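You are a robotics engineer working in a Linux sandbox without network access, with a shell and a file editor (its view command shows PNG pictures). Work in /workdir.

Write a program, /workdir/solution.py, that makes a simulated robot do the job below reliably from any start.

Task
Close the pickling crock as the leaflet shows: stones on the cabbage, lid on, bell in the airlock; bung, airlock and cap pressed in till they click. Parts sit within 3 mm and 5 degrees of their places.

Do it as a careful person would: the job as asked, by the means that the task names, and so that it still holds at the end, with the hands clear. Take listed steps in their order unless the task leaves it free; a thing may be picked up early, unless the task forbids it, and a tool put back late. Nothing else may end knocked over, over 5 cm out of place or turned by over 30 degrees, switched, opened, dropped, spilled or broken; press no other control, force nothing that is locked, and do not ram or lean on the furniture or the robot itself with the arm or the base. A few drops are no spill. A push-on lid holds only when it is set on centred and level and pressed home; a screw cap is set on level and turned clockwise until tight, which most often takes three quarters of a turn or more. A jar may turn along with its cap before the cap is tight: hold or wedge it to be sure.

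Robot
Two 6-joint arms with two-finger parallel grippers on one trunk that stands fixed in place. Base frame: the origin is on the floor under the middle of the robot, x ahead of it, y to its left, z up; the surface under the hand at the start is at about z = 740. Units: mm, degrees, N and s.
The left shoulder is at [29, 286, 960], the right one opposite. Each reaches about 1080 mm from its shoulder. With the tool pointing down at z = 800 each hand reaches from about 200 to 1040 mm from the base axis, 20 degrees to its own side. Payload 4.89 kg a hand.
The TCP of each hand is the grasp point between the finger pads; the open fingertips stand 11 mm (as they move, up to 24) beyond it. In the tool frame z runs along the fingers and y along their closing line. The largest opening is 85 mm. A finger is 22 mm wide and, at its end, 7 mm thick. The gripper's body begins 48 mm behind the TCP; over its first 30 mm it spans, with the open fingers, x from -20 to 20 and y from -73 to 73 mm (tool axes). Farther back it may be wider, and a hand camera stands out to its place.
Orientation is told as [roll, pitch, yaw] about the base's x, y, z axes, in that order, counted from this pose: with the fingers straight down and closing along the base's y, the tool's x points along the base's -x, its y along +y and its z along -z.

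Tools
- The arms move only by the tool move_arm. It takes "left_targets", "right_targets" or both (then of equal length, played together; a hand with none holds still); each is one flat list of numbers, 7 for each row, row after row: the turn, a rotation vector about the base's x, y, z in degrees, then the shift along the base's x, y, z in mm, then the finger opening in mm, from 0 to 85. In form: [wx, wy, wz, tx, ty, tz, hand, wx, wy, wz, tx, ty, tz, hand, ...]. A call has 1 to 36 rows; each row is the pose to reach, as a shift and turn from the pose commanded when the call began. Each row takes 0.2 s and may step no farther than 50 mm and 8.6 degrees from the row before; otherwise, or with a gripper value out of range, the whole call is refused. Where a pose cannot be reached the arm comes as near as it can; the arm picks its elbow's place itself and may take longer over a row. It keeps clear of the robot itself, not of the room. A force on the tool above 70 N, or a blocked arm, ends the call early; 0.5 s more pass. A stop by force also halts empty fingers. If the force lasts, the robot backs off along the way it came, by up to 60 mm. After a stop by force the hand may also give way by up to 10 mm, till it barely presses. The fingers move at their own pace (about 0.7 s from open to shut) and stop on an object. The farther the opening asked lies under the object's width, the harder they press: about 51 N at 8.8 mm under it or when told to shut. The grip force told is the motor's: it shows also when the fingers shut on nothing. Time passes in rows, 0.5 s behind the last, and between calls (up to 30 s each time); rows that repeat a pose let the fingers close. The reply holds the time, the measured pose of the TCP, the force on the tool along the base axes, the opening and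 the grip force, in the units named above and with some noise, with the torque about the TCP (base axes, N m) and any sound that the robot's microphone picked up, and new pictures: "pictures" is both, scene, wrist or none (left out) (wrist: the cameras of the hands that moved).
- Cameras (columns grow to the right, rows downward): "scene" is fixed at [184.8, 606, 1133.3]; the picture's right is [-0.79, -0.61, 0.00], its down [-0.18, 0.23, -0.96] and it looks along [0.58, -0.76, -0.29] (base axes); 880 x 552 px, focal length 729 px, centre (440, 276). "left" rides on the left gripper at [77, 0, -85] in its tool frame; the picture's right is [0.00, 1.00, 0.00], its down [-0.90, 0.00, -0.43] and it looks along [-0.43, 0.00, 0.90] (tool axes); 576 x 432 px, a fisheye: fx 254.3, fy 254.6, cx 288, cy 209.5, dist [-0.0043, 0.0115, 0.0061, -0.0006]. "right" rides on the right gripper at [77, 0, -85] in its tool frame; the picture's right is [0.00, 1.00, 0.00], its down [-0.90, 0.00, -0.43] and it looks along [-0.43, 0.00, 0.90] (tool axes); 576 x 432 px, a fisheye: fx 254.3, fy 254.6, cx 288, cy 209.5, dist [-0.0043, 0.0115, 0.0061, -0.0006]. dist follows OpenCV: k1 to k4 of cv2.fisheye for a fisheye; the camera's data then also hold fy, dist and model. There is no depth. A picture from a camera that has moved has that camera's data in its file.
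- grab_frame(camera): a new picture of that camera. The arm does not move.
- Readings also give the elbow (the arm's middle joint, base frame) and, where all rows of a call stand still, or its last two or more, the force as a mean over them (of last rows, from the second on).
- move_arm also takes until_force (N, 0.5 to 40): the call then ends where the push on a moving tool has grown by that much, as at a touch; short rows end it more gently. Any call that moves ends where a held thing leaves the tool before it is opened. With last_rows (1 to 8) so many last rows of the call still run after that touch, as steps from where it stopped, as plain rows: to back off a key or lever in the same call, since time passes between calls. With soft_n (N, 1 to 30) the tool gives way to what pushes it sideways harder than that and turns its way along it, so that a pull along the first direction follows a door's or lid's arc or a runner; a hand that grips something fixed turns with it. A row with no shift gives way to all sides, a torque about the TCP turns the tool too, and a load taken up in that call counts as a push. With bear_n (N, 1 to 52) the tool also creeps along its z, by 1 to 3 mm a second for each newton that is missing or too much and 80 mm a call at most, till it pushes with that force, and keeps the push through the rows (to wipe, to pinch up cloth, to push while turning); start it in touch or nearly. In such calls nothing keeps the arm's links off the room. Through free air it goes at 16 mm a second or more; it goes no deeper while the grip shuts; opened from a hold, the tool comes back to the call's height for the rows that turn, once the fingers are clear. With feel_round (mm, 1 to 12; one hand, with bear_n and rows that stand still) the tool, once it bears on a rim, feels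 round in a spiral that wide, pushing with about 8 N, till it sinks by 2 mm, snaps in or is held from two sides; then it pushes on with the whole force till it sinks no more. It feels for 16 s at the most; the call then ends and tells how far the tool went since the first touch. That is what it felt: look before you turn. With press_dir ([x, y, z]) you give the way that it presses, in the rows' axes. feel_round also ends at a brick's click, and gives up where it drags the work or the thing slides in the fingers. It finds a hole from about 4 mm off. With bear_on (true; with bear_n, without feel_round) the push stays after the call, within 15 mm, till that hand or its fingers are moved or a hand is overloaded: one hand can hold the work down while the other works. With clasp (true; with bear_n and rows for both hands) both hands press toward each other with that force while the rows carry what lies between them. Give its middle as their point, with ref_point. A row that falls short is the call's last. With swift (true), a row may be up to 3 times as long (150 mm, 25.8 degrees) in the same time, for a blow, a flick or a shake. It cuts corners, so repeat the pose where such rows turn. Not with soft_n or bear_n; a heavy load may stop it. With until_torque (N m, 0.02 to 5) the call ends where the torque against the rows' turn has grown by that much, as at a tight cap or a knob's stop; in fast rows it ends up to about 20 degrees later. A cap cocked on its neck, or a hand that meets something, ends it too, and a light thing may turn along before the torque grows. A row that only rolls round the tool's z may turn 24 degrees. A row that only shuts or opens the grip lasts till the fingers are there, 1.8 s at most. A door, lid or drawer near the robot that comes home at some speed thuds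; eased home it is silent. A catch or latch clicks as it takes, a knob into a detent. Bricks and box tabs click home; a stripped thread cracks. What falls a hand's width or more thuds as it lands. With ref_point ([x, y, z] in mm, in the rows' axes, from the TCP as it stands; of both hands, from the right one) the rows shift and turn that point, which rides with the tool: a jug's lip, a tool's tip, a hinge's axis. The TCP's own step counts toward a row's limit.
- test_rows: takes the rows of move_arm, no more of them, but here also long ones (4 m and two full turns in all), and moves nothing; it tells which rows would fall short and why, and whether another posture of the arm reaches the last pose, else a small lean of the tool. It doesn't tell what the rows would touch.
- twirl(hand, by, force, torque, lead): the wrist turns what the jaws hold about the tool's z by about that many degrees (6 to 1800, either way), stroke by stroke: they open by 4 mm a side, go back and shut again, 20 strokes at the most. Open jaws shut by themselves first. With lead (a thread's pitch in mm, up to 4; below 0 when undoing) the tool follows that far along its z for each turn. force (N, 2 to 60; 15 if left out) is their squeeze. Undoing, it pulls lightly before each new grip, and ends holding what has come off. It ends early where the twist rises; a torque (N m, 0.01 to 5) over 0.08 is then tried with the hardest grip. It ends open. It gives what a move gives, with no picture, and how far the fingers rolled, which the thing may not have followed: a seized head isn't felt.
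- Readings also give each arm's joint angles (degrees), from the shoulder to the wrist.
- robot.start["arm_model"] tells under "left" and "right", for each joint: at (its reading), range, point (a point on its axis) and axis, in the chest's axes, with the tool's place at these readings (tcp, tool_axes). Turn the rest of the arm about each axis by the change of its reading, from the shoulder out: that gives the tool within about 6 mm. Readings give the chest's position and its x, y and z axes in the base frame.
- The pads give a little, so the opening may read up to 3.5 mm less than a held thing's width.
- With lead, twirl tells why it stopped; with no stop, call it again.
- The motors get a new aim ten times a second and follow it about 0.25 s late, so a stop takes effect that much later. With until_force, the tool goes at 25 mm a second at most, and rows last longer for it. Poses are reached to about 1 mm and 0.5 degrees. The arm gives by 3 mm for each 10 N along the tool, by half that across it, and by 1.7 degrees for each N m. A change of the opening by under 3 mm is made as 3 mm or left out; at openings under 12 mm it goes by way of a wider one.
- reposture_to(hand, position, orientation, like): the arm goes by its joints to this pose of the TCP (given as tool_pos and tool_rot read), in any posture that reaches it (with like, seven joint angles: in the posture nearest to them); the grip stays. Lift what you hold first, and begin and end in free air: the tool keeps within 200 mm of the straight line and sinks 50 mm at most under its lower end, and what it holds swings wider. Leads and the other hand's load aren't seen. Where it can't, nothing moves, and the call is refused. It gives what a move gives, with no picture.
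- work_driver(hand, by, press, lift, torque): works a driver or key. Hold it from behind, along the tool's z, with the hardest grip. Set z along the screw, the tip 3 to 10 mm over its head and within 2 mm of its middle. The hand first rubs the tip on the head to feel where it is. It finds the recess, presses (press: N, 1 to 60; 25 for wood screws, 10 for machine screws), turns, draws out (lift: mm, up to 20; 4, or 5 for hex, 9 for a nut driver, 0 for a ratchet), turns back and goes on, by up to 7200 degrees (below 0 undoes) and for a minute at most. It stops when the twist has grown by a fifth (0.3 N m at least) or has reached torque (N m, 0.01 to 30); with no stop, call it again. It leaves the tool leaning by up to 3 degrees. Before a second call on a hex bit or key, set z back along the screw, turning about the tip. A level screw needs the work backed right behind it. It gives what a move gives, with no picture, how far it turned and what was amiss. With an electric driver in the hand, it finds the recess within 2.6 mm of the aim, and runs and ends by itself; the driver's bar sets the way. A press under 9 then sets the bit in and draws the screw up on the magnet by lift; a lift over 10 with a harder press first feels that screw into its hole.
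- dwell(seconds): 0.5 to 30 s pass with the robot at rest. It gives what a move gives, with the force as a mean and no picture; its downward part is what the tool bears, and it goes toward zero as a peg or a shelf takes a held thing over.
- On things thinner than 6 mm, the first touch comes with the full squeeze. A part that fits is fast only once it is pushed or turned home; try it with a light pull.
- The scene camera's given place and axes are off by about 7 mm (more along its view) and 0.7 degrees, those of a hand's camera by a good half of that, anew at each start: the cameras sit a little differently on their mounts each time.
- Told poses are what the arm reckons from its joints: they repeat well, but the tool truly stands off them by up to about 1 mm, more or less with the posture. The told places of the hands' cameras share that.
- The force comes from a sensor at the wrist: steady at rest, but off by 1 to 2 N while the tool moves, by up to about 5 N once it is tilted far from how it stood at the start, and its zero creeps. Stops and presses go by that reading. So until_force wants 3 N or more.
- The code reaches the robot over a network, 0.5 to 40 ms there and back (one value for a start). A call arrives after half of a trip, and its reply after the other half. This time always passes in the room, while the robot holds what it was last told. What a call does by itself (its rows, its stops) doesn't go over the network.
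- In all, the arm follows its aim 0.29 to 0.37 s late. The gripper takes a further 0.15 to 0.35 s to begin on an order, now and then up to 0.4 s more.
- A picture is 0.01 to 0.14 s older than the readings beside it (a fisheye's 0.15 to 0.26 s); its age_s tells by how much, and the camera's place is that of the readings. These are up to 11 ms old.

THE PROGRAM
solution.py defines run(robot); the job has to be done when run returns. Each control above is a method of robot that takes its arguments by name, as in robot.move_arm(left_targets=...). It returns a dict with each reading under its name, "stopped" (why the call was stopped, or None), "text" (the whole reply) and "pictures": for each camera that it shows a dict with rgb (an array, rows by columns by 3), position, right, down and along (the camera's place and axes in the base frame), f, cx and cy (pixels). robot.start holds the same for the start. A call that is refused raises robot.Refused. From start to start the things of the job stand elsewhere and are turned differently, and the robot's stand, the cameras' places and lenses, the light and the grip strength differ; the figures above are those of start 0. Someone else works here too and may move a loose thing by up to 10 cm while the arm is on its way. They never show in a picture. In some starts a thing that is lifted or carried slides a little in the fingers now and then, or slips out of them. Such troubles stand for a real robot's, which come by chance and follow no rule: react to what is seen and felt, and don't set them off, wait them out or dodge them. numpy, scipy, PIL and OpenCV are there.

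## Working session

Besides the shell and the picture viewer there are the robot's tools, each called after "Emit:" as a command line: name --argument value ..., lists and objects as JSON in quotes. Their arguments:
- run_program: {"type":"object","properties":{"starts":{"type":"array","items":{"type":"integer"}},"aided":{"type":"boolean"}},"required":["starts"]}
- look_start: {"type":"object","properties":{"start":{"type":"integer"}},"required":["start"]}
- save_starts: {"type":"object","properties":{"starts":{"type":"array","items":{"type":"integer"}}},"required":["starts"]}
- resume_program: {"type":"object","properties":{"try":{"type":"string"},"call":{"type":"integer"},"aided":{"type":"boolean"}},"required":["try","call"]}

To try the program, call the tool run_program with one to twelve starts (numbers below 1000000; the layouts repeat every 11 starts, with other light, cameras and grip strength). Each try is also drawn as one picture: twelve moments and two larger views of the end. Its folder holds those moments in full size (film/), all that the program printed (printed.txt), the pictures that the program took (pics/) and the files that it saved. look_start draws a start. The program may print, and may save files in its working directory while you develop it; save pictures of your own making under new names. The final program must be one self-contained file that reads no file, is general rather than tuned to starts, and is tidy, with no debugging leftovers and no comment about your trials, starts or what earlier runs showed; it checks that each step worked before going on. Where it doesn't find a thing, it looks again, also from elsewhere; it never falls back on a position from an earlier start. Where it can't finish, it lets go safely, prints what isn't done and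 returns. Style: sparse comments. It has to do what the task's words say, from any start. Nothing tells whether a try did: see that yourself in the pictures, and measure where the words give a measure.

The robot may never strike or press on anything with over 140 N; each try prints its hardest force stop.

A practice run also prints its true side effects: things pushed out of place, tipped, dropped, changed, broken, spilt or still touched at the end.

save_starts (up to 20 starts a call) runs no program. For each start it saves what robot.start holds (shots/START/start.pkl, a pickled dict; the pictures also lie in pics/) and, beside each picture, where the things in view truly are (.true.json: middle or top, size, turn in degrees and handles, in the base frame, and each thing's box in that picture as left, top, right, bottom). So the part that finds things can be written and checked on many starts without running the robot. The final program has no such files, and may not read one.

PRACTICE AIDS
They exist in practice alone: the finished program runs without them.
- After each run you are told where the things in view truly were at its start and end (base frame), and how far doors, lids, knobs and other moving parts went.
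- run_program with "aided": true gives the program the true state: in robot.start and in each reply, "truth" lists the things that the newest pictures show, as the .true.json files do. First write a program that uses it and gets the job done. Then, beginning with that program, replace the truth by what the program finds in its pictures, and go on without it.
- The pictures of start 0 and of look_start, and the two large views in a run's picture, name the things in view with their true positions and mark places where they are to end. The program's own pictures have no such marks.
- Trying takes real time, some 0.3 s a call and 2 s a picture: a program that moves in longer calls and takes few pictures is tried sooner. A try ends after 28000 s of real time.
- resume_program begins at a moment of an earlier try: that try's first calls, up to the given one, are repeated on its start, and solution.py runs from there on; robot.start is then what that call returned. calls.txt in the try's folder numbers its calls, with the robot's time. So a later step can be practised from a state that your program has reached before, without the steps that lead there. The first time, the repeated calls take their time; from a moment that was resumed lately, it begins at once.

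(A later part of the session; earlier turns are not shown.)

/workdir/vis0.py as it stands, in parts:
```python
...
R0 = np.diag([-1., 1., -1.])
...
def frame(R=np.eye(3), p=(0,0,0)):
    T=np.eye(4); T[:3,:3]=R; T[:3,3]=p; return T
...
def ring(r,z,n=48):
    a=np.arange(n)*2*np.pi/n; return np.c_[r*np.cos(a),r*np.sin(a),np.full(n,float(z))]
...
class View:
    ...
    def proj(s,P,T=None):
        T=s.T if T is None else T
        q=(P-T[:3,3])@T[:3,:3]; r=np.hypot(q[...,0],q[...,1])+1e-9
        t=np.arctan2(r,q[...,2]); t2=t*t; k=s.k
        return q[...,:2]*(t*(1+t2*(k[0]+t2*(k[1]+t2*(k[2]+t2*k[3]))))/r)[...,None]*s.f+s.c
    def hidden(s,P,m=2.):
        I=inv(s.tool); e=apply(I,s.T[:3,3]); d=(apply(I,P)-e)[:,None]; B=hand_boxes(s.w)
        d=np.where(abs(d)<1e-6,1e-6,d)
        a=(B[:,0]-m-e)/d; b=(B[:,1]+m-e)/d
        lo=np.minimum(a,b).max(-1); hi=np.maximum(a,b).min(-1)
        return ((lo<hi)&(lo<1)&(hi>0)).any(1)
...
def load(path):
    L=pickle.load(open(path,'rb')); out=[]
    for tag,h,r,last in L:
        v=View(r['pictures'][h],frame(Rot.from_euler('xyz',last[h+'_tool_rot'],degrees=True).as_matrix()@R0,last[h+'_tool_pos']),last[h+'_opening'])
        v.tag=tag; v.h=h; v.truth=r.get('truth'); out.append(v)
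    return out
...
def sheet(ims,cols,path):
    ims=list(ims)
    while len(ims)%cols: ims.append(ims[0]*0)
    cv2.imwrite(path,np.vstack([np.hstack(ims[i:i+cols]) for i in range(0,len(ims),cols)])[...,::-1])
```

```bash
cd /workdir; cut -c1-190 runs/007_start0/printed.txt | sed 's/, /,/g' | head -135
```

```text
   6.5 fine     [589.2,-152.7,782.7] [0.3,0.0,51.8] F [-0.6,0.3,0.2] M [-0.04,-0.07,0.01] w 35.7 0.0  
   8.4 grip     [589.2,-152.8,782.9] [0.2,0.0,51.8] F [-1.6,0.1,0.0] M [0.04,-0.26,0.04] w 14.1 50.5  
  10.3 lift     [588.7,-153.3,909.5] [0.2,-0.1,52.3] F [-0.2,0.3,-3.5] M [-0.05,-0.03,0.03] w 14.1 51.2  
   TRUTH [([584.0,-150.0,884.0],52.0,0),([811.0,65.0,757.0],116.0,0)]
  17.8 fine     [854.4,-166.6,910.2] [-0.1,-0.1,-80.1] F [0.3,0.3,-2.9] M [-0.07,0.04,0.03] w 14.1 50.7  
   TRUTH [([859.0,-164.0,884.0],-80.0,0),([811.0,65.0,757.0],116.0,0)]
  21.2 fine     [855.1,-166.3,858.8] [0.0,-0.1,-79.6] F [-0.1,0.0,-2.9] M [0.0,-0.02,0.05] w 14.1 50.4  
  24.8 down     [855.1,-166.3,851.4] [0.1,0.0,-79.6] F [-0.3,0.0,-1.3] M [0.03,-0.09,0.01] w 14.1 51.2 stopped in row 16 (right hand): the force on the tool changed by as much as was
  25.9  rest    [855.1,-166.3,851.5] [0.0,-0.1,-79.6] F [-0.2,0.3,-2.0] M [-0.03,-0.04,0.01] w 14.1 51.3  
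  27.6 grip     [855.1,-166.3,851.4] [0.0,-0.1,-79.6] F [-0.4,0.1,0.6] M [-0.02,-0.05,0.01] w 35.1 0.0  
   TRUTH [([860.0,-164.0,825.0],-80.0,0),([811.0,65.0,757.0],116.0,0)]
  34.6 fine     [836.1,-54.7,927.0] [-0.5,0.1,-159.3] F [0.0,0.6,0.2] M [-0.07,0.01,0.06] w 35.1 0.0  ['right hand out of reach,approached as far as the arm can: row 1 (row 1: joint
  36.4 grip     [836.0,-54.7,927.1] [-0.5,0.1,-159.3] F [-0.1,0.7,0.0] M [-0.08,0.0,0.06] w 0.0 36.9  
  37.3 lift     [836.0,-54.6,927.0] [-0.5,0.1,-159.3] F [-0.2,0.7,0.2] M [-0.08,-0.01,0.06] w 0.0 36.5  ['right hand out of reach,approached as far as the arm can: row 1 (row 1: joi
   TRUTH [([860.0,-164.0,825.0],-80.0,0),([811.0,65.0,757.0],116.0,0)]
  40.8 fine     [836.3,-59.4,927.0] [-1.0,-0.1,-159.8] F [-0.9,0.7,0.0] M [-0.12,-0.12,0.03] w 0.0 36.6  ['right hand out of reach,approached as far as the arm can: row 1 (row 1: jo
   TRUTH [([860.0,-164.0,825.0],-80.0,0),([811.0,65.0,757.0],116.0,0)]
  43.4 fine     [836.3,-63.2,925.8] [-1.6,0.3,-159.8] F [-0.2,0.0,0.3] M [-0.01,-0.03,0.01] w 0.0 36.6  ['right hand out of reach,approached as far as the arm can: row 1 (row 1: joi
  48.1 down     [836.3,-63.4,911.9] [-1.6,0.3,-159.8] F [0.0,0.1,0.6] M [-0.04,0.0,0.05] w 0.0 36.4  
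  49.2  rest    [836.3,-63.4,912.0] [-1.6,0.3,-159.8] F [0.0,0.0,0.3] M [-0.03,0.02,0.05] w 0.0 36.6  
  51.1 grip     [836.3,-63.4,912.0] [-1.6,0.3,-160.3] F [0.1,-0.3,0.6] M [0.02,0.01,0.03] w 34.8 0.1  
   TRUTH [([860.0,-164.0,825.0],-80.0,0),([811.0,65.0,757.0],116.0,0)]
  61.0 fine     [798.8,-404.8,783.0] [-0.1,-0.2,0.1] F [-0.5,0.0,-0.2] M [-0.01,-0.04,0.02] w 69.9 0.1  
  63.8 grip     [798.9,-405.3,782.8] [-0.2,-0.1,0.1] F [-0.4,0.3,-0.3] M [-0.03,-0.07,0.03] w 45.9 50.0  
  66.6 lift     [798.9,-404.9,915.2] [-0.2,-0.1,0.1] F [-0.3,-0.2,-3.2] M [0.06,-0.03,0.01] w 45.9 49.7  
  71.2 fine     [822.8,-172.3,905.0] [-0.4,0.1,0.0] F [0.1,0.2,-2.7] M [-0.03,0.0,0.02] w 45.9 49.7  
   TRUTH [([822.0,-172.0,881.0],-88.0,0)]
  77.2 down     [822.7,-172.3,889.7] [-0.2,0.0,0.0] F [-0.1,0.1,-1.4] M [0.09,-0.06,0.04] w 45.9 49.7 stopped in row 27 (right hand): the force on the tool changed by as much as was 
  78.3  rest    [822.7,-172.4,889.9] [-0.3,0.0,0.0] F [-0.1,-0.1,-2.4] M [0.03,0.01,0.05] w 45.9 50.3  
  80.2 grip     [822.7,-172.4,889.8] [-0.3,0.1,0.0] F [0.0,0.4,-0.3] M [-0.08,0.03,0.04] w 70.5 0.0  
   TRUTH [([822.0,-172.0,866.0],-88.0,0)]
  89.8 fine     [730.4,-610.0,779.3] [0.1,-0.2,0.1] F [-0.3,-0.4,0.4] M [0.05,-0.04,0.02] w 55.2 0.1  
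  91.6 grip     [730.3,-610.0,780.5] [0.1,-0.2,0.1] F [0.0,0.3,2.6] M [-0.02,0.0,0.02] w 23.1 50.6  
  93.7 lift     [729.6,-609.7,949.6] [0.1,0.3,0.1] F [0.1,-0.4,-0.2] M [0.06,0.04,0.03] w 23.1 51.0  
  99.7 fine     [823.4,-171.9,929.7] [-0.4,0.1,-0.4] F [-0.5,-0.7,-0.1] M [0.12,-0.05,0.02] w 33.9 50.3  
   TRUTH [([822.0,-171.0,902.0],-159.0,1)]
 106.2 down     [823.4,-172.2,912.5] [-0.4,0.1,-0.4] F [-0.5,-0.1,1.4] M [0.02,-0.05,0.05] w 33.9 50.8 stopped in row 30 (right hand): the force on the tool changed by as much as was
 107.3  rest    [823.3,-172.2,912.5] [-0.4,0.1,-0.4] F [-0.3,0.1,0.6] M [-0.01,-0.03,0.04] w 33.9 50.7  
   TRUTH [([822.0,-172.0,885.0],-159.0,1)]
 108.6 press    [823.4,-172.1,912.4] [-0.4,0.0,-0.4] F [-0.6,-0.1,4.0] M [0.05,-0.06,0.05] w 33.9 50.9  
 109.8 press    [823.6,-172.1,912.4] [-0.3,-0.1,-0.4] F [-0.6,0.0,5.9] M [0.04,-0.06,0.05] w 33.9 50.5  
 111.1 press    [823.8,-172.0,912.3] [-0.3,-0.1,-0.4] F [-1.0,-0.4,7.7] M [0.05,-0.04,0.04] w 33.9 50.8  
 112.4 press    [823.9,-172.1,912.3] [-0.3,-0.1,-0.4] F [-2.0,-0.7,11.3] M [0.05,-0.01,0.05] w 33.9 50.8  
 113.7 press    [823.9,-172.1,912.3] [-0.3,-0.1,-0.4] F [-2.5,-0.7,13.2] M [0.03,0.02,0.05] w 33.9 50.1  
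 114.9 press    [823.8,-171.9,912.2] [-0.4,-0.2,-0.5] F [-1.8,-2.1,16.7] M [0.02,-0.01,0.05] w 33.9 50.9  
 116.2 press    [823.9,-172.0,912.2] [-0.3,-0.2,-0.4] F [-3.2,-1.3,18.6] M [0.03,0.04,0.05] w 33.9 50.6  
 117.5 press    [824.2,-171.9,912.0] [-0.4,-0.2,-0.4] F [-4.0,-1.3,22.2] M [0.0,0.06,0.04] w 33.9 50.5  
 118.8 press    [823.6,-172.3,910.8] [-0.3,-0.2,-0.5] F [-4.1,-1.1,22.5] M [0.0,0.08,0.0] w 33.9 50.6  ['heard: snap']
 120.0 press    [823.6,-172.3,910.8] [-0.3,-0.3,-0.5] F [-4.8,-1.2,26.2] M [0.0,0.11,0.0] w 33.9 50.4  
 121.3 press    [823.6,-172.3,910.8] [-0.3,-0.3,-0.5] F [-5.2,-1.2,27.8] M [-0.02,0.11,0.0] w 33.9 50.8  
 122.6 press    [823.6,-172.3,910.8] [-0.3,-0.3,-0.4] F [-6.1,-1.5,31.4] M [0.0,0.14,0.02] w 33.9 51.0  
 123.8 press    [823.6,-172.3,910.8] [-0.3,-0.3,-0.5] F [-6.4,-1.5,33.2] M [-0.02,0.15,-0.02] w 33.9 50.7  
 125.1 press    [823.6,-172.3,910.7] [-0.3,-0.4,-0.6] F [-6.9,-1.6,34.9] M [-0.03,0.14,-0.03] w 33.9 50.7  
 126.4 press    [823.7,-172.3,910.3] [-0.4,-0.5,-0.6] F [-7.5,-1.8,37.7] M [-0.07,0.17,-0.04] w 33.9 50.9  
 127.7 press    [824.1,-172.3,909.2] [-0.3,-0.5,-0.6] F [-7.6,-1.9,38.4] M [-0.05,0.17,-0.03] w 33.9 50.2  
 128.9 press    [824.1,-172.3,909.2] [-0.3,-0.6,-0.5] F [-7.4,-4.0,41.6] M [-0.01,0.2,-0.01] w 33.9 50.4  
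 130.2 press    [824.1,-172.3,909.1] [-0.2,-0.6,-0.5] F [-7.9,-4.5,43.5] M [0.05,0.2,0.0] w 33.9 50.9  
 131.5 press    [824.1,-172.3,909.1] [-0.2,-0.6,-0.5] F [-8.2,-4.7,45.5] M [0.07,0.24,0.02] w 33.9 50.9  
 132.8 press    [824.1,-172.3,909.1] [-0.1,-0.6,-0.5] F [-9.0,-4.8,49.1] M [0.08,0.26,0.03] w 33.9 51.0  
   TRUTH [([823.0,-171.0,883.0],-159.0,0)]
 134.0 ease     [824.2,-172.3,909.1] [-0.1,-0.5,-0.5] F [-4.6,-3.7,27.3] M [0.13,0.06,0.02] w 33.9 50.9  
 136.8 grip     [824.5,-172.2,909.1] [-0.1,-0.4,-0.5] F [-0.4,0.4,0.4] M [-0.05,-0.05,0.03] w 55.5 0.0  
   TRUTH [([823.0,-171.0,884.0],-159.0,0)]
   TRUTH [([694.0,271.0,758.0],84.0,90)]
 149.0 fine     [695.9,289.7,765.8] [-0.2,48.2,83.7] F [1.1,-1.5,1.6] M [0.27,0.13,-0.13] w 60.3 0.1  
   TRUTH [([694.0,271.0,758.0],84.0,90)]
 151.1 grip     [695.9,289.6,765.9] [-0.2,48.2,83.7] F [1.0,-1.5,1.4] M [0.24,0.13,-0.13] w 36.0 50.2  
 153.4 lift     [696.2,290.3,966.7] [-0.2,48.2,83.7] F [1.5,-1.7,1.0] M [0.26,0.17,-0.19] w 36.0 50.7  
   TRUTH [([694.0,271.0,959.0],7.0,90)]
   TRUTH [([823.0,-172.0,982.0],145.0,0)]
 162.6 fine     [816.5,-167.6,960.9] [-0.1,-42.2,-34.9] F [1.1,0.1,0.7] M [0.01,0.2,-0.04] w 36.0 49.7  
   TRUTH [([824.0,-172.0,942.0],145.0,0)]
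 170.4 down     [816.2,-167.0,936.1] [-0.1,-42.2,-34.9] F [1.6,0.0,2.2] M [0.03,0.28,-0.05] w 36.0 50.1 stopped in row 35 (left hand): the force on the tool changed by as much as was
 171.5  rest    [816.2,-167.0,936.1] [-0.1,-42.2,-34.9] F [1.4,0.0,1.5] M [0.03,0.27,-0.04] w 36.0 49.6  
   TRUTH [([823.0,-172.0,917.0],145.0,0)]
 172.7 press    [816.1,-167.0,936.0] [0.0,-42.3,-35.0] F [1.4,0.3,4.8] M [0.03,0.27,-0.06] w 36.0 50.1  
 174.0 press    [816.1,-167.1,936.0] [0.2,-42.1,-35.1] F [2.2,-0.1,6.1] M [-0.01,0.29,-0.07] w 36.0 49.9  
 175.3 press    [816.0,-167.1,935.9] [0.2,-42.1,-35.1] F [1.8,0.2,7.2] M [-0.01,0.27,-0.07] w 36.0 50.6  
 176.6 press    [815.9,-167.1,935.9] [0.2,-42.3,-35.1] F [1.7,0.3,10.2] M [-0.01,0.28,-0.07] w 36.0 50.2  
 177.8 press    [815.9,-167.2,935.8] [0.2,-42.4,-35.2] F [1.7,0.3,11.4] M [-0.02,0.24,-0.06] w 36.0 50.0  
 179.1 press    [815.8,-167.2,935.8] [0.3,-42.5,-35.2] F [1.7,0.5,14.3] M [0.0,0.28,-0.08] w 36.0 50.2  
 180.4 press    [815.8,-167.1,935.7] [0.3,-42.6,-35.2] F [1.7,0.5,15.8] M [0.0,0.27,-0.06] w 36.0 50.4  
 181.7 press    [815.7,-167.1,935.6] [0.3,-42.7,-35.2] F [1.6,0.7,18.7] M [0.0,0.24,-0.07] w 36.0 50.3  
 182.9 press    [815.8,-167.2,935.6] [0.4,-42.6,-35.2] F [-0.1,2.7,20.2] M [0.07,0.32,-0.07] w 36.0 50.1  
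 184.2 press    [815.4,-166.9,935.5] [0.4,-43.0,-35.2] F [1.0,1.3,23.1] M [-0.05,0.2,-0.09] w 36.0 50.3  
 185.5 press    [815.4,-166.9,934.7] [0.3,-42.6,-35.1] F [-0.5,2.8,23.8] M [0.09,0.33,-0.01] w 36.0 50.1  ['heard: snap']
 186.7 press    [815.4,-166.9,934.7] [0.3,-42.7,-35.2] F [-1.0,2.7,26.2] M [0.07,0.33,-0.02] w 36.0 50.2  
 188.0 press    [815.3,-166.9,934.7] [0.3,-42.8,-35.2] F [-0.7,2.5,28.0] M [0.11,0.37,-0.02] w 36.0 50.1  
 189.3 press    [815.3,-166.9,934.7] [0.3,-42.9,-35.2] F [-0.9,2.6,31.2] M [0.09,0.36,0.0] w 36.0 49.8  
 190.6 press    [815.3,-166.9,934.7] [0.3,-43.0,-35.2] F [-0.6,2.5,32.5] M [0.07,0.34,0.0] w 36.0 50.5  
 191.8 press    [815.2,-166.8,934.7] [0.3,-43.1,-35.2] F [-0.6,2.5,35.3] M [0.03,0.32,-0.02] w 36.0 50.3  
 193.1 press    [815.2,-166.8,934.7] [0.3,-43.3,-35.2] F [-0.8,2.3,37.0] M [0.06,0.31,0.01] w 36.0 50.0  
 194.4 press    [815.2,-166.8,934.7] [0.3,-43.4,-35.2] F [-0.9,2.8,39.9] M [0.0,0.31,-0.03] w 36.0 50.3  
 195.7 press    [815.2,-166.8,934.7] [0.3,-43.5,-35.2] F [-0.9,2.7,41.1] M [0.01,0.3,-0.04] w 36.0 50.5  
 196.9 press    [815.1,-166.8,934.6] [0.3,-43.7,-35.2] F [-1.1,2.8,44.2] M [-0.01,0.29,-0.03] w 36.0 50.6  
   TRUTH [([823.0,-172.0,916.0],145.0,0)]
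 198.2 ease     [815.3,-166.9,934.7] [0.3,-43.5,-35.2] F [-1.1,2.6,31.9] M [-0.09,0.08,-0.03] w 36.0 50.4  
 200.7 grip     [815.3,-166.9,934.7] [0.3,-43.6,-35.2] F [1.1,-0.3,0.9] M [0.04,0.21,-0.01] w 60.9 0.2  
   TRUTH [([823.0,-172.0,916.0],145.0,0)]
 213.4 fine     [833.6,-558.7,805.9] [-0.2,-0.1,-0.3] F [-0.1,-0.3,0.4] M [0.05,0.0,0.02] w 44.7 0.1  
 215.2 grip     [833.6,-558.7,806.0] [-0.2,-0.1,-0.3] F [-0.2,-0.2,0.5] M [0.03,-0.01,0.02] w 24.0 50.4  
 217.7 lift     [832.7,-558.0,1040.2] [0.1,0.0,0.2] F [-0.4,0.0,-0.5] M [-0.01,-0.05,0.01] w 24.0 51.1  
 223.3 fine     [822.9,-171.6,1031.7] [-0.3,-0.4,0.2] F [0.1,0.2,0.0] M [-0.02,0.03,0.02] w 24.0 50.6  
   TRUTH [([823.0,-171.0,991.0],21.0,0)]
 226.8 fine     [823.3,-171.4,995.9] [0.2,-0.1,-0.3] F [-0.6,0.1,-0.2] M [-0.03,-0.08,0.05] w 24.0 51.1  
   TRUTH [([823.0,-170.0,956.0],20.0,0)]
 232.6 down     [823.2,-171.5,983.1] [0.1,-0.1,-0.3] F [-0.1,0.0,0.9] M [-0.01,0.0,0.02] w 24.0 50.6 stopped in row 26 (right hand): the force on the tool changed by as much as was a
 233.7  rest    [823.3,-171.5,983.1] [0.1,-0.1,-0.3] F [-0.2,-0.1,0.5] M [0.01,-0.02,0.02] w 24.0 50.9  
   TRUTH [([823.0,-171.0,943.0],20.0,0)]
 234.9 ease     [823.3,-171.5,985.1] [0.2,-0.1,-0.3] F [-0.1,0.5,-0.1] M [-0.06,0.0,0.03] w 24.0 50.8  
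 236.6 grip     [823.3,-171.5,985.1] [0.2,-0.1,0.2] F [-0.6,-0.1,-0.3] M [0.01,-0.07,0.04] w 29.7 0.1  
   TRUTH [([823.0,-171.0,926.0],20.0,0)]
   TRUTH [([823.0,-171.0,926.0],20.0,0)]
 247.5 fine     [585.3,-425.8,764.1] [0.2,-0.1,0.1] F [-0.2,0.1,0.1] M [-0.03,-0.02,0.02] w 65.7 0.2  
 250.2 grip     [585.3,-425.4,764.0] [0.2,-0.1,0.1] F [-0.1,0.1,0.4] M [-0.04,-0.02,0.02] w 42.9 50.1  
 252.9 lift     [584.1,-426.0,1010.2] [-0.2,0.1,0.1] F [-0.3,0.4,-0.1] M [-0.07,-0.04,0.02] w 42.9 50.0  
 258.3 fine     [822.5,-172.4,989.4] [-0.3,0.3,0.1] F [-0.2,-0.1,0.1] M [0.0,-0.02,0.03] w 42.9 50.5  
   TRUTH [([822.0,-172.0,971.0],-94.0,1)]
 264.7 down     [823.0,-172.2,975.9] [-0.3,0.2,0.1] F [-0.4,0.5,0.7] M [-0.07,-0.05,0.02] w 42.9 50.2 stopped in row 29 (right hand): the force on the tool changed by as much as was 
 265.8  rest    [823.0,-172.2,975.9] [-0.3,0.2,0.1] F [-0.3,0.5,0.5] M [-0.07,-0.03,0.02] w 42.9 50.2  
   TRUTH [([822.0,-171.0,958.0],-94.0,1)]
 267.1 press    [823.2,-172.2,975.8] [-0.2,0.1,0.1] F [-0.5,0.4,3.5] M [-0.03,-0.05,0.02] w 42.9 50.8  
 268.3 press    [822.8,-172.5,975.7] [-0.2,0.0,0.1] F [0.1,0.9,5.6] M [-0.03,-0.03,0.02] w 42.9 50.8  
 269.6 press    [823.2,-172.4,975.7] [-0.2,0.0,0.1] F [-0.7,0.3,7.2] M [-0.02,-0.04,0.01] w 42.9 50.3  
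 270.9 press    [823.0,-172.2,975.6] [-0.1,-0.1,0.1] F [0.2,1.0,10.8] M [-0.02,-0.01,0.01] w 42.9 50.6  
 272.1 press    [823.5,-172.1,975.6] [-0.2,-0.1,0.1] F [-0.8,0.0,12.7] M [-0.02,0.0,0.03] w 42.9 50.4  
 273.4 press    [823.0,-171.9,975.5] [-0.2,-0.3,0.1] F [0.4,-0.4,16.3] M [-0.05,-0.01,0.02] w 42.9 50.3  
 274.7 press    [823.2,-172.3,974.7] [-0.1,-0.2,0.1] F [-0.2,0.2,16.9] M [0.02,-0.07,0.02] w 42.9 50.4  ['heard: snap']
 276.0 press    [823.1,-172.3,974.7] [0.0,-0.3,0.1] F [0.9,-0.8,20.6] M [0.07,-0.04,0.07] w 42.9 50.4  
 277.2 press    [823.2,-172.3,974.8] [0.1,-0.2,0.1] F [-3.3,-0.8,22.3] M [0.09,0.02,0.08] w 42.9 50.2  
 278.5 press    [823.1,-172.2,974.7] [0.0,-0.3,0.1] F [-2.4,-2.6,25.6] M [0.05,0.02,0.07] w 42.9 50.5  
 279.8 press    [823.0,-172.3,974.6] [-0.1,-0.4,0.1] F [-1.4,0.5,27.2] M [0.0,0.0,0.07] w 42.9 50.7  
 281.1 press    [823.1,-172.1,974.5] [-0.3,-0.5,0.1] F [-2.6,-2.1,30.9] M [-0.08,0.0,0.07] w 42.9 50.6  
 282.3 press    [823.2,-172.2,974.4] [-0.2,-0.4,0.1] F [-4.5,-1.2,32.9] M [-0.07,0.02,0.07] w 42.9 50.3  
 283.6 press    [823.2,-172.2,973.8] [-0.2,-0.5,0.2] F [-4.2,-1.1,34.0] M [-0.06,0.01,0.09] w 42.9 49.8  
```

View /workdir/runs/007_start0/film.png

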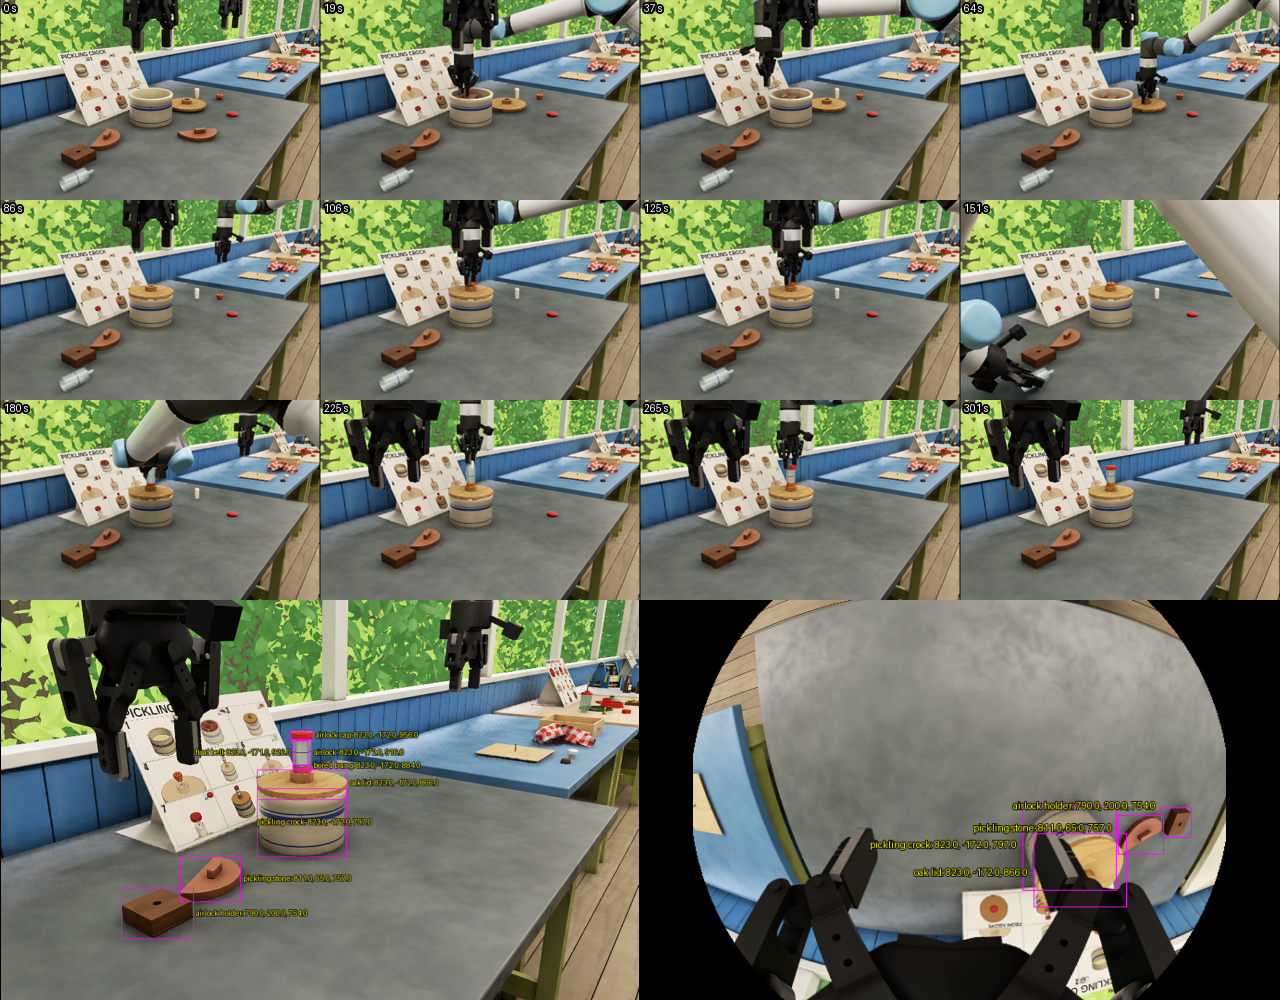

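```bash
cd /workdir; python3 -c "
from vis0 import *
V=load('runs/007_start0/log.pkl')
print([(i,v.tag) for i,v in enumerate(V)])
sel=[1,2,6,7,8,11,13,14,16,18,19,20,22,24,25,26,27,30,31,len(V)-1][:20]
sel=[i for i in sel if i<len(V)]
ims=[]
for i in sel:
    im=np.ascontiguousarray(V[i].rgb[::-1,::-1][40:400,88:488]); cv2.putText(im,str(i),(5,20),0,.7,(255,0,255),2); ims.append(im)
sheet(ims,5,'v/a.png')
"
```

```text
[(0, 'pickling stone'), (1, 'pickling stone'), (2, 'pickling stone'), (3, 'pickling stone'), (4, 'pickling stone'), (5, 'pickling stone'), (6, 'oak lid'), (7, 'oak lid'), (8, 'bored bung'), (9, 'bored bung'), (10, 'bored bung'), (11, 'bored bung'), (12, 'airlock'), (13, 'airlock'), (14, 'airlock'), (15, 'airlock'), (16, 'airlock'), (17, 'airlock'), (18, 'airlock'), (19, 'airlock'), (20, 'float bell'), (21, 'float bell'), (22, 'float bell'), (23, 'float bell'), (24, 'float bell'), (25, 'airlock cap'), (26, 'airlock cap'), (27, 'airlock cap'), (28, 'airlock cap'), (29, 'airlock cap')]
```

View /workdir/v/a.png

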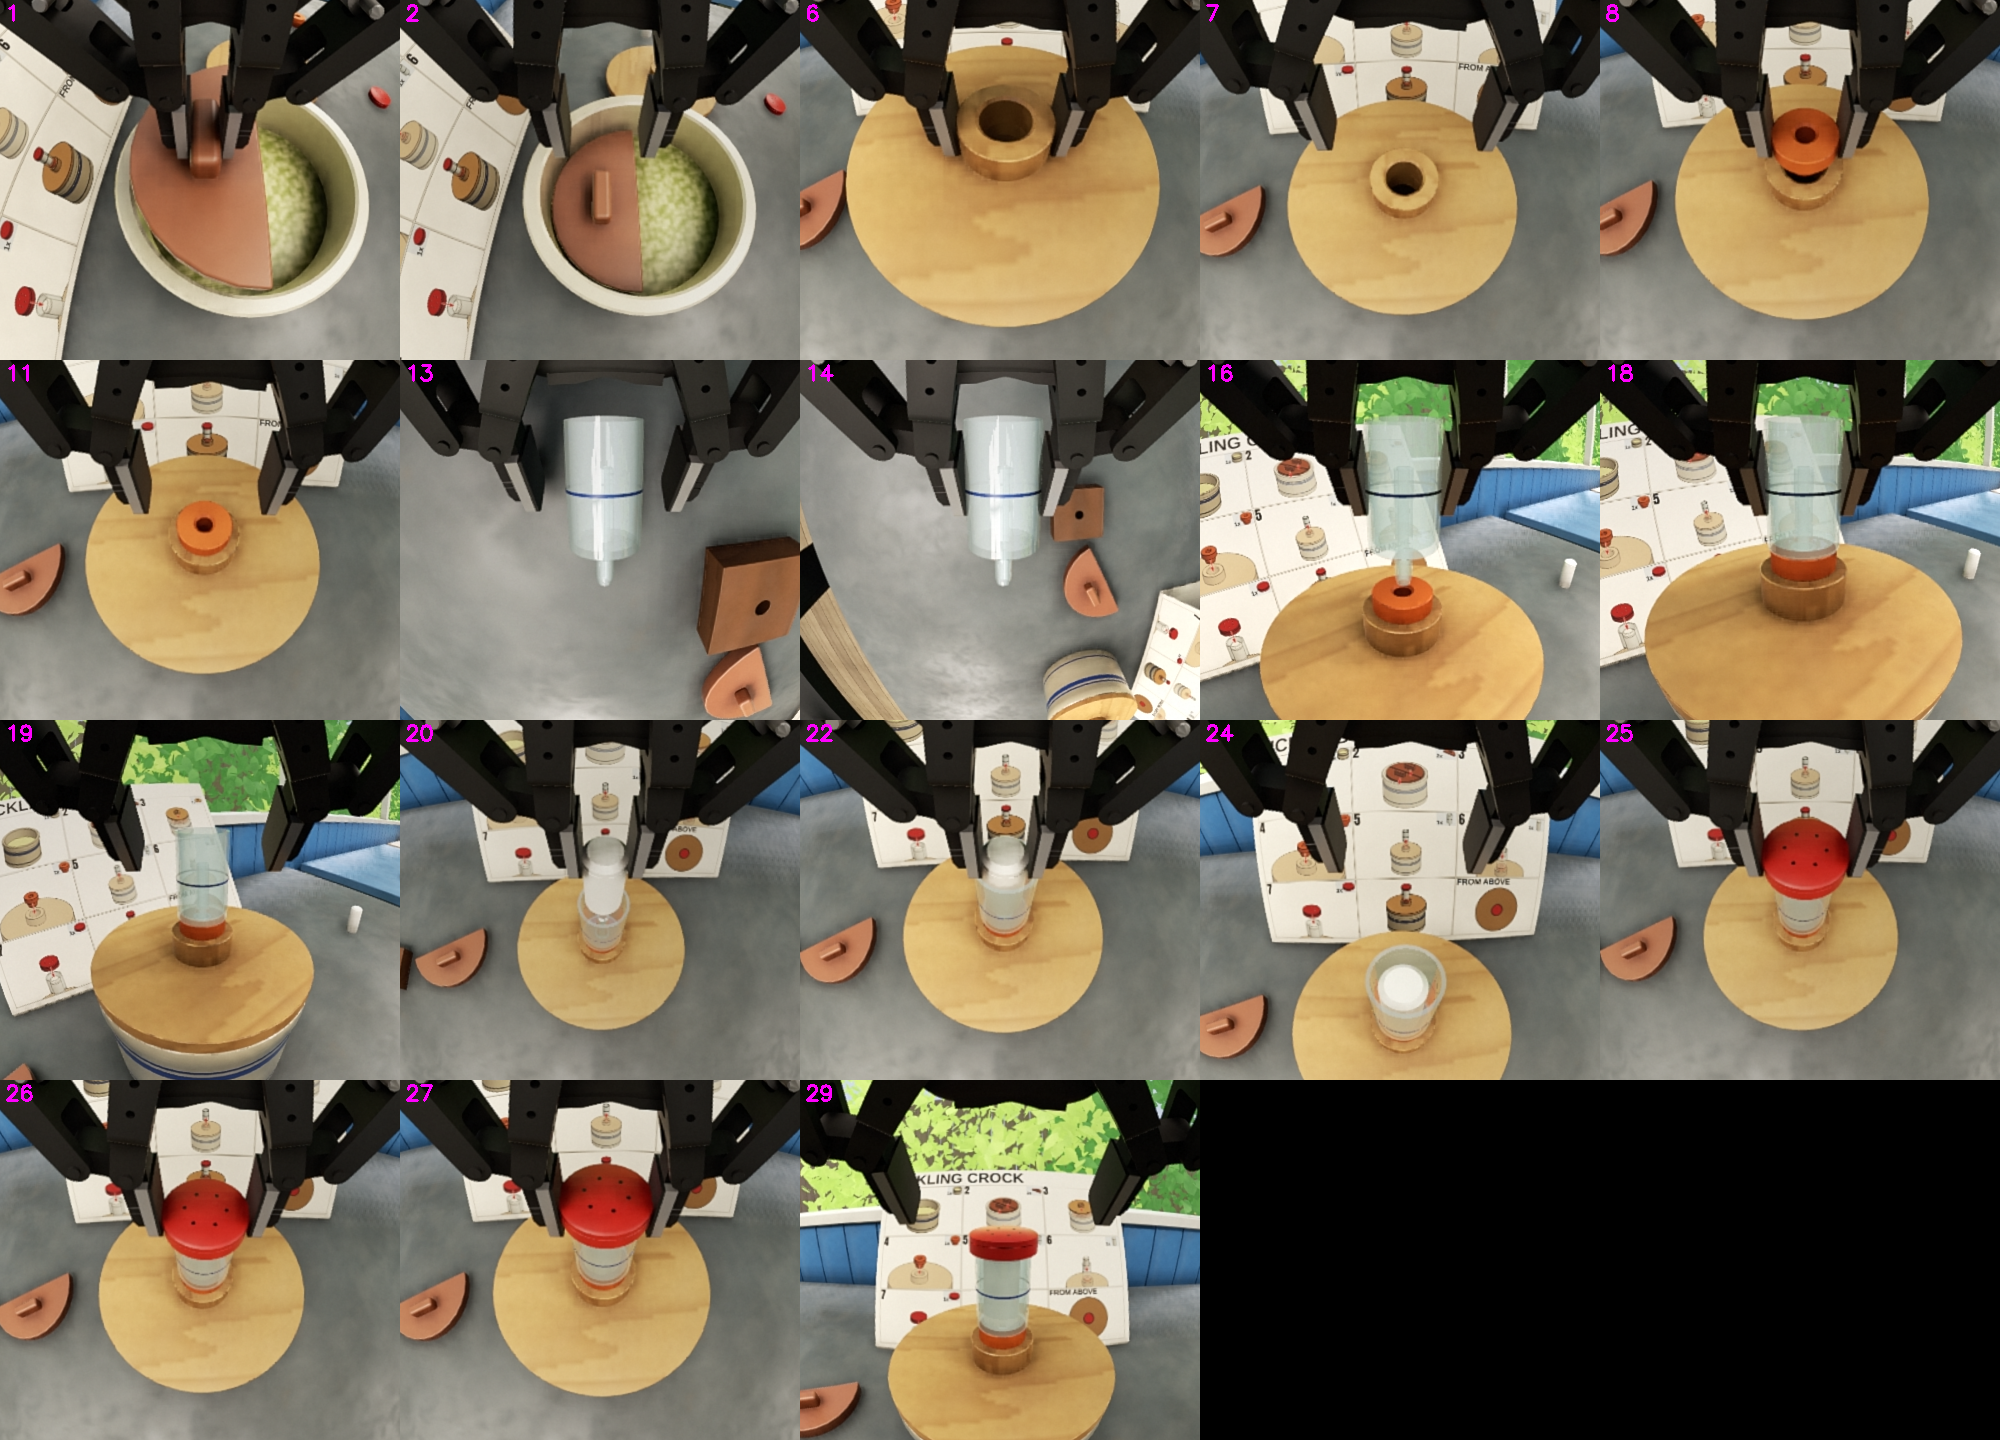

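```bash
cd /workdir; cat > cs.py <<'EOF'
from vis0 import *
import json
S={}
def samp(v,Q):
    uv=v.proj(Q); ok=~v.hidden(Q,4)&(uv[:,1]>3)&(np.linalg.norm(uv-v.c,axis=1)<260)
    uv=uv[ok].astype(np.float32)
    return cv2.remap(v.img,uv[None,:,0],uv[None,:,1],cv2.INTER_LINEAR)[0] if len(uv) else np.zeros((0,3))
for s in range(80):
    d=pickle.load(open(f'shots/{s}/start.pkl','rb'))
    for h in ['left','right']:
        v=View(d['pictures'][h],frame(Rot.from_euler('xyz',d[h+'_tool_rot'],degrees=True).as_matrix()@R0,d[h+'_tool_pos']),85)
        X,Y=np.meshgrid(np.arange(450,950,15.),np.arange(-600,300,15.)); tb=np.median(samp(v,np.c_[X.ravel(),Y.ravel(),X.ravel()*0+740]),0)
        S.setdefault('table',[]).append(tb/tb.mean()*120)
        S.setdefault('tablepx',[]).extend(samp(v,np.c_[X.ravel(),Y.ravel(),X.ravel()*0+740])[::20]/tb*120)
        for t in json.load(open(f'shots/{s}/pics/000_{h}.true.json'))['things']:
            c=np.array(t['centre']); n=t['name']
            if np.hypot(*(c-v.T[:3,3])[:2])>400: continue
            for nm,(r,z) in {'pickling crock':[('rim',(82,115)),('cab',(15,69))],'pickling stone':[('stone',(20,16))],'oak lid':[('lid',(55,18))],'float bell':[('bell',(2,40))],'bored bung':[('bung',(10,25))],'airlock':[('airlock',(6,18))],'airlock cap':[('cap',(8,12))],'airlock holder':[('holder',(18,28))]}[n]:
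                C=samp(v,ring(r,z,16)+[c[0],c[1],740])
                if len(C)>12: S.setdefault(nm,[]).append(np.median(C,0)/tb*120)
for k,C in S.items():
    C=np.array(C); sm=C.sum(1)+30
    q=lambda a:np.percentile(a,[0,3,50,97,100] if k!='tablepx' else [5,15,50,85,95]).round(2)
    print('%-8s'%k,len(C),'red',q((C[:,0]-C[:,1])/sm),'yel',q((C[:,1]-C[:,2])/sm),'min',q(C.min(1)/120),'hue',q(np.degrees(np.arctan2(C[:,1]-C[:,2],C[:,0]-C[:,1]))).round(0))
EOF
python3 cs.py; python3 - <<'EOF'
import os
print(os.popen('cd /workdir; ls -l --time-style=full-iso runs/007_start0 | cut -c30-; grep -n "reach" runs/007_start0/printed.txt | head -2 | cut -c1-700; grep -n "stopped in" runs/007_start0/printed.txt | head -1 | cut -c100-700').read())
EOF
```

```text
table    160 red [-0.03 -0.03 -0.    0.02  0.03] yel [-0.    0.01  0.03  0.06  0.06] min [0.83 0.86 0.94 0.98 0.99] hue [-170.   60.   97.  158.  173.]
tablepx  13008 red [-0.01 -0.01 -0.    0.03  0.12] yel [-0.02 -0.02 -0.01  0.04  0.11] min [0.57 0.78 0.96 1.13 1.27] hue [-152. -132.  -98.   43.   78.]
stone    150 red [0.08 0.11 0.16 0.19 0.21] yel [0.01 0.03 0.05 0.08 0.09] min [0.5  0.58 0.73 1.   1.12] hue [ 6. 13. 19. 23. 28.]
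airlock  67 red [-0.03 -0.03 -0.01 -0.    0.01] yel [-0.07 -0.05 -0.03  0.    0.01] min [1.18 1.35 1.72 2.04 2.29] hue [-155. -147. -112.  172.  179.]
holder   68 red [0.11 0.11 0.13 0.16 0.17] yel [0.06 0.06 0.08 0.11 0.11] min [0.37 0.39 0.51 0.62 0.67] hue [26. 27. 30. 34. 35.]
cab      46 red [-0.03 -0.01  0.01  0.02  0.02] yel [-0.01  0.04  0.08  0.12  0.12] min [1.17 1.18 1.37 1.75 1.93] hue [-167.   73.   84.   92.   94.]
lid      59 red [-0.03  0.06  0.09  0.11  0.12] yel [0.09 0.09 0.11 0.12 0.12] min [0.78 0.8  0.89 1.05 1.2 ] hue [ 46.  46.  50.  58. 106.]
bung     106 red [0.04 0.11 0.22 0.28 0.32] yel [0.03 0.06 0.13 0.15 0.15] min [0.29 0.42 0.56 0.74 0.85] hue [15. 22. 29. 38. 74.]
cap      43 red [0.36 0.37 0.46 0.53 0.54] yel [-0.    0.    0.01  0.03  0.03] min [0.25 0.34 0.41 0.57 0.61] hue [-0.  0.  2.  3.  3.]
rim      18 red [0.01 0.01 0.02 0.03 0.04] yel [-0.02 -0.01  0.    0.06  0.08] min [1.04 1.22 1.82 2.21 2.26] hue [-49. -41.   7.  81.  83.]
bell     61 red [-0.03 -0.01  0.01  0.02  0.03] yel [-0.07 -0.04 -0.02  0.    0.02] min [1.18 1.41 2.04 2.35 2.48] hue [-134. -111.  -65.   18.   33.]

4145 1970-01-01 00:00:00.000000000 +0000 calls.txt
4096 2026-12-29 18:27:09.286223812 +0000 film
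7194 1970-01-01 00:00:00.000000000 +0000 film.png
3297 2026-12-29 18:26:50.514222914 +0000 log.pkl
4096 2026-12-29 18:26:48.200377850 +0000 pics
6320 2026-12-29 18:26:48.206222804 +0000 printed.txt
5634 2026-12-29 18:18:57.596531016 +0000 solution.py
12:  34.6 fine     [836.1, -54.7, 927.0] [-0.5, 0.1, -159.3] F [0.0, 0.6, 0.2] M [-0.07, 0.01, 0.06] w 35.1 0.0  ['right hand out of reach, approached as far as the arm can: row 1 (row 1: joint 6 at its end (1 is at the shoulder); short by 17.0 mm and 8.0 degrees)']
14:  37.3 lift     [836.0, -54.6, 927.0] [-0.5, 0.1, -159.3] F [-0.2, 0.7, 0.2] M [-0.08, -0.01, 0.06] w 0.0 36.5  ['right hand out of reach, approached as far as the arm can: row 1 (row 1: joint 6 at its end (1 is at the shoulder); short by 11.0 mm and 8.0 degrees)']
] w 14.1 51.2 stopped in row 16 (right hand): the force on the tool changed by as much as was asked; the commanded pose now lies on the row's line, as far along as the tool got 
```

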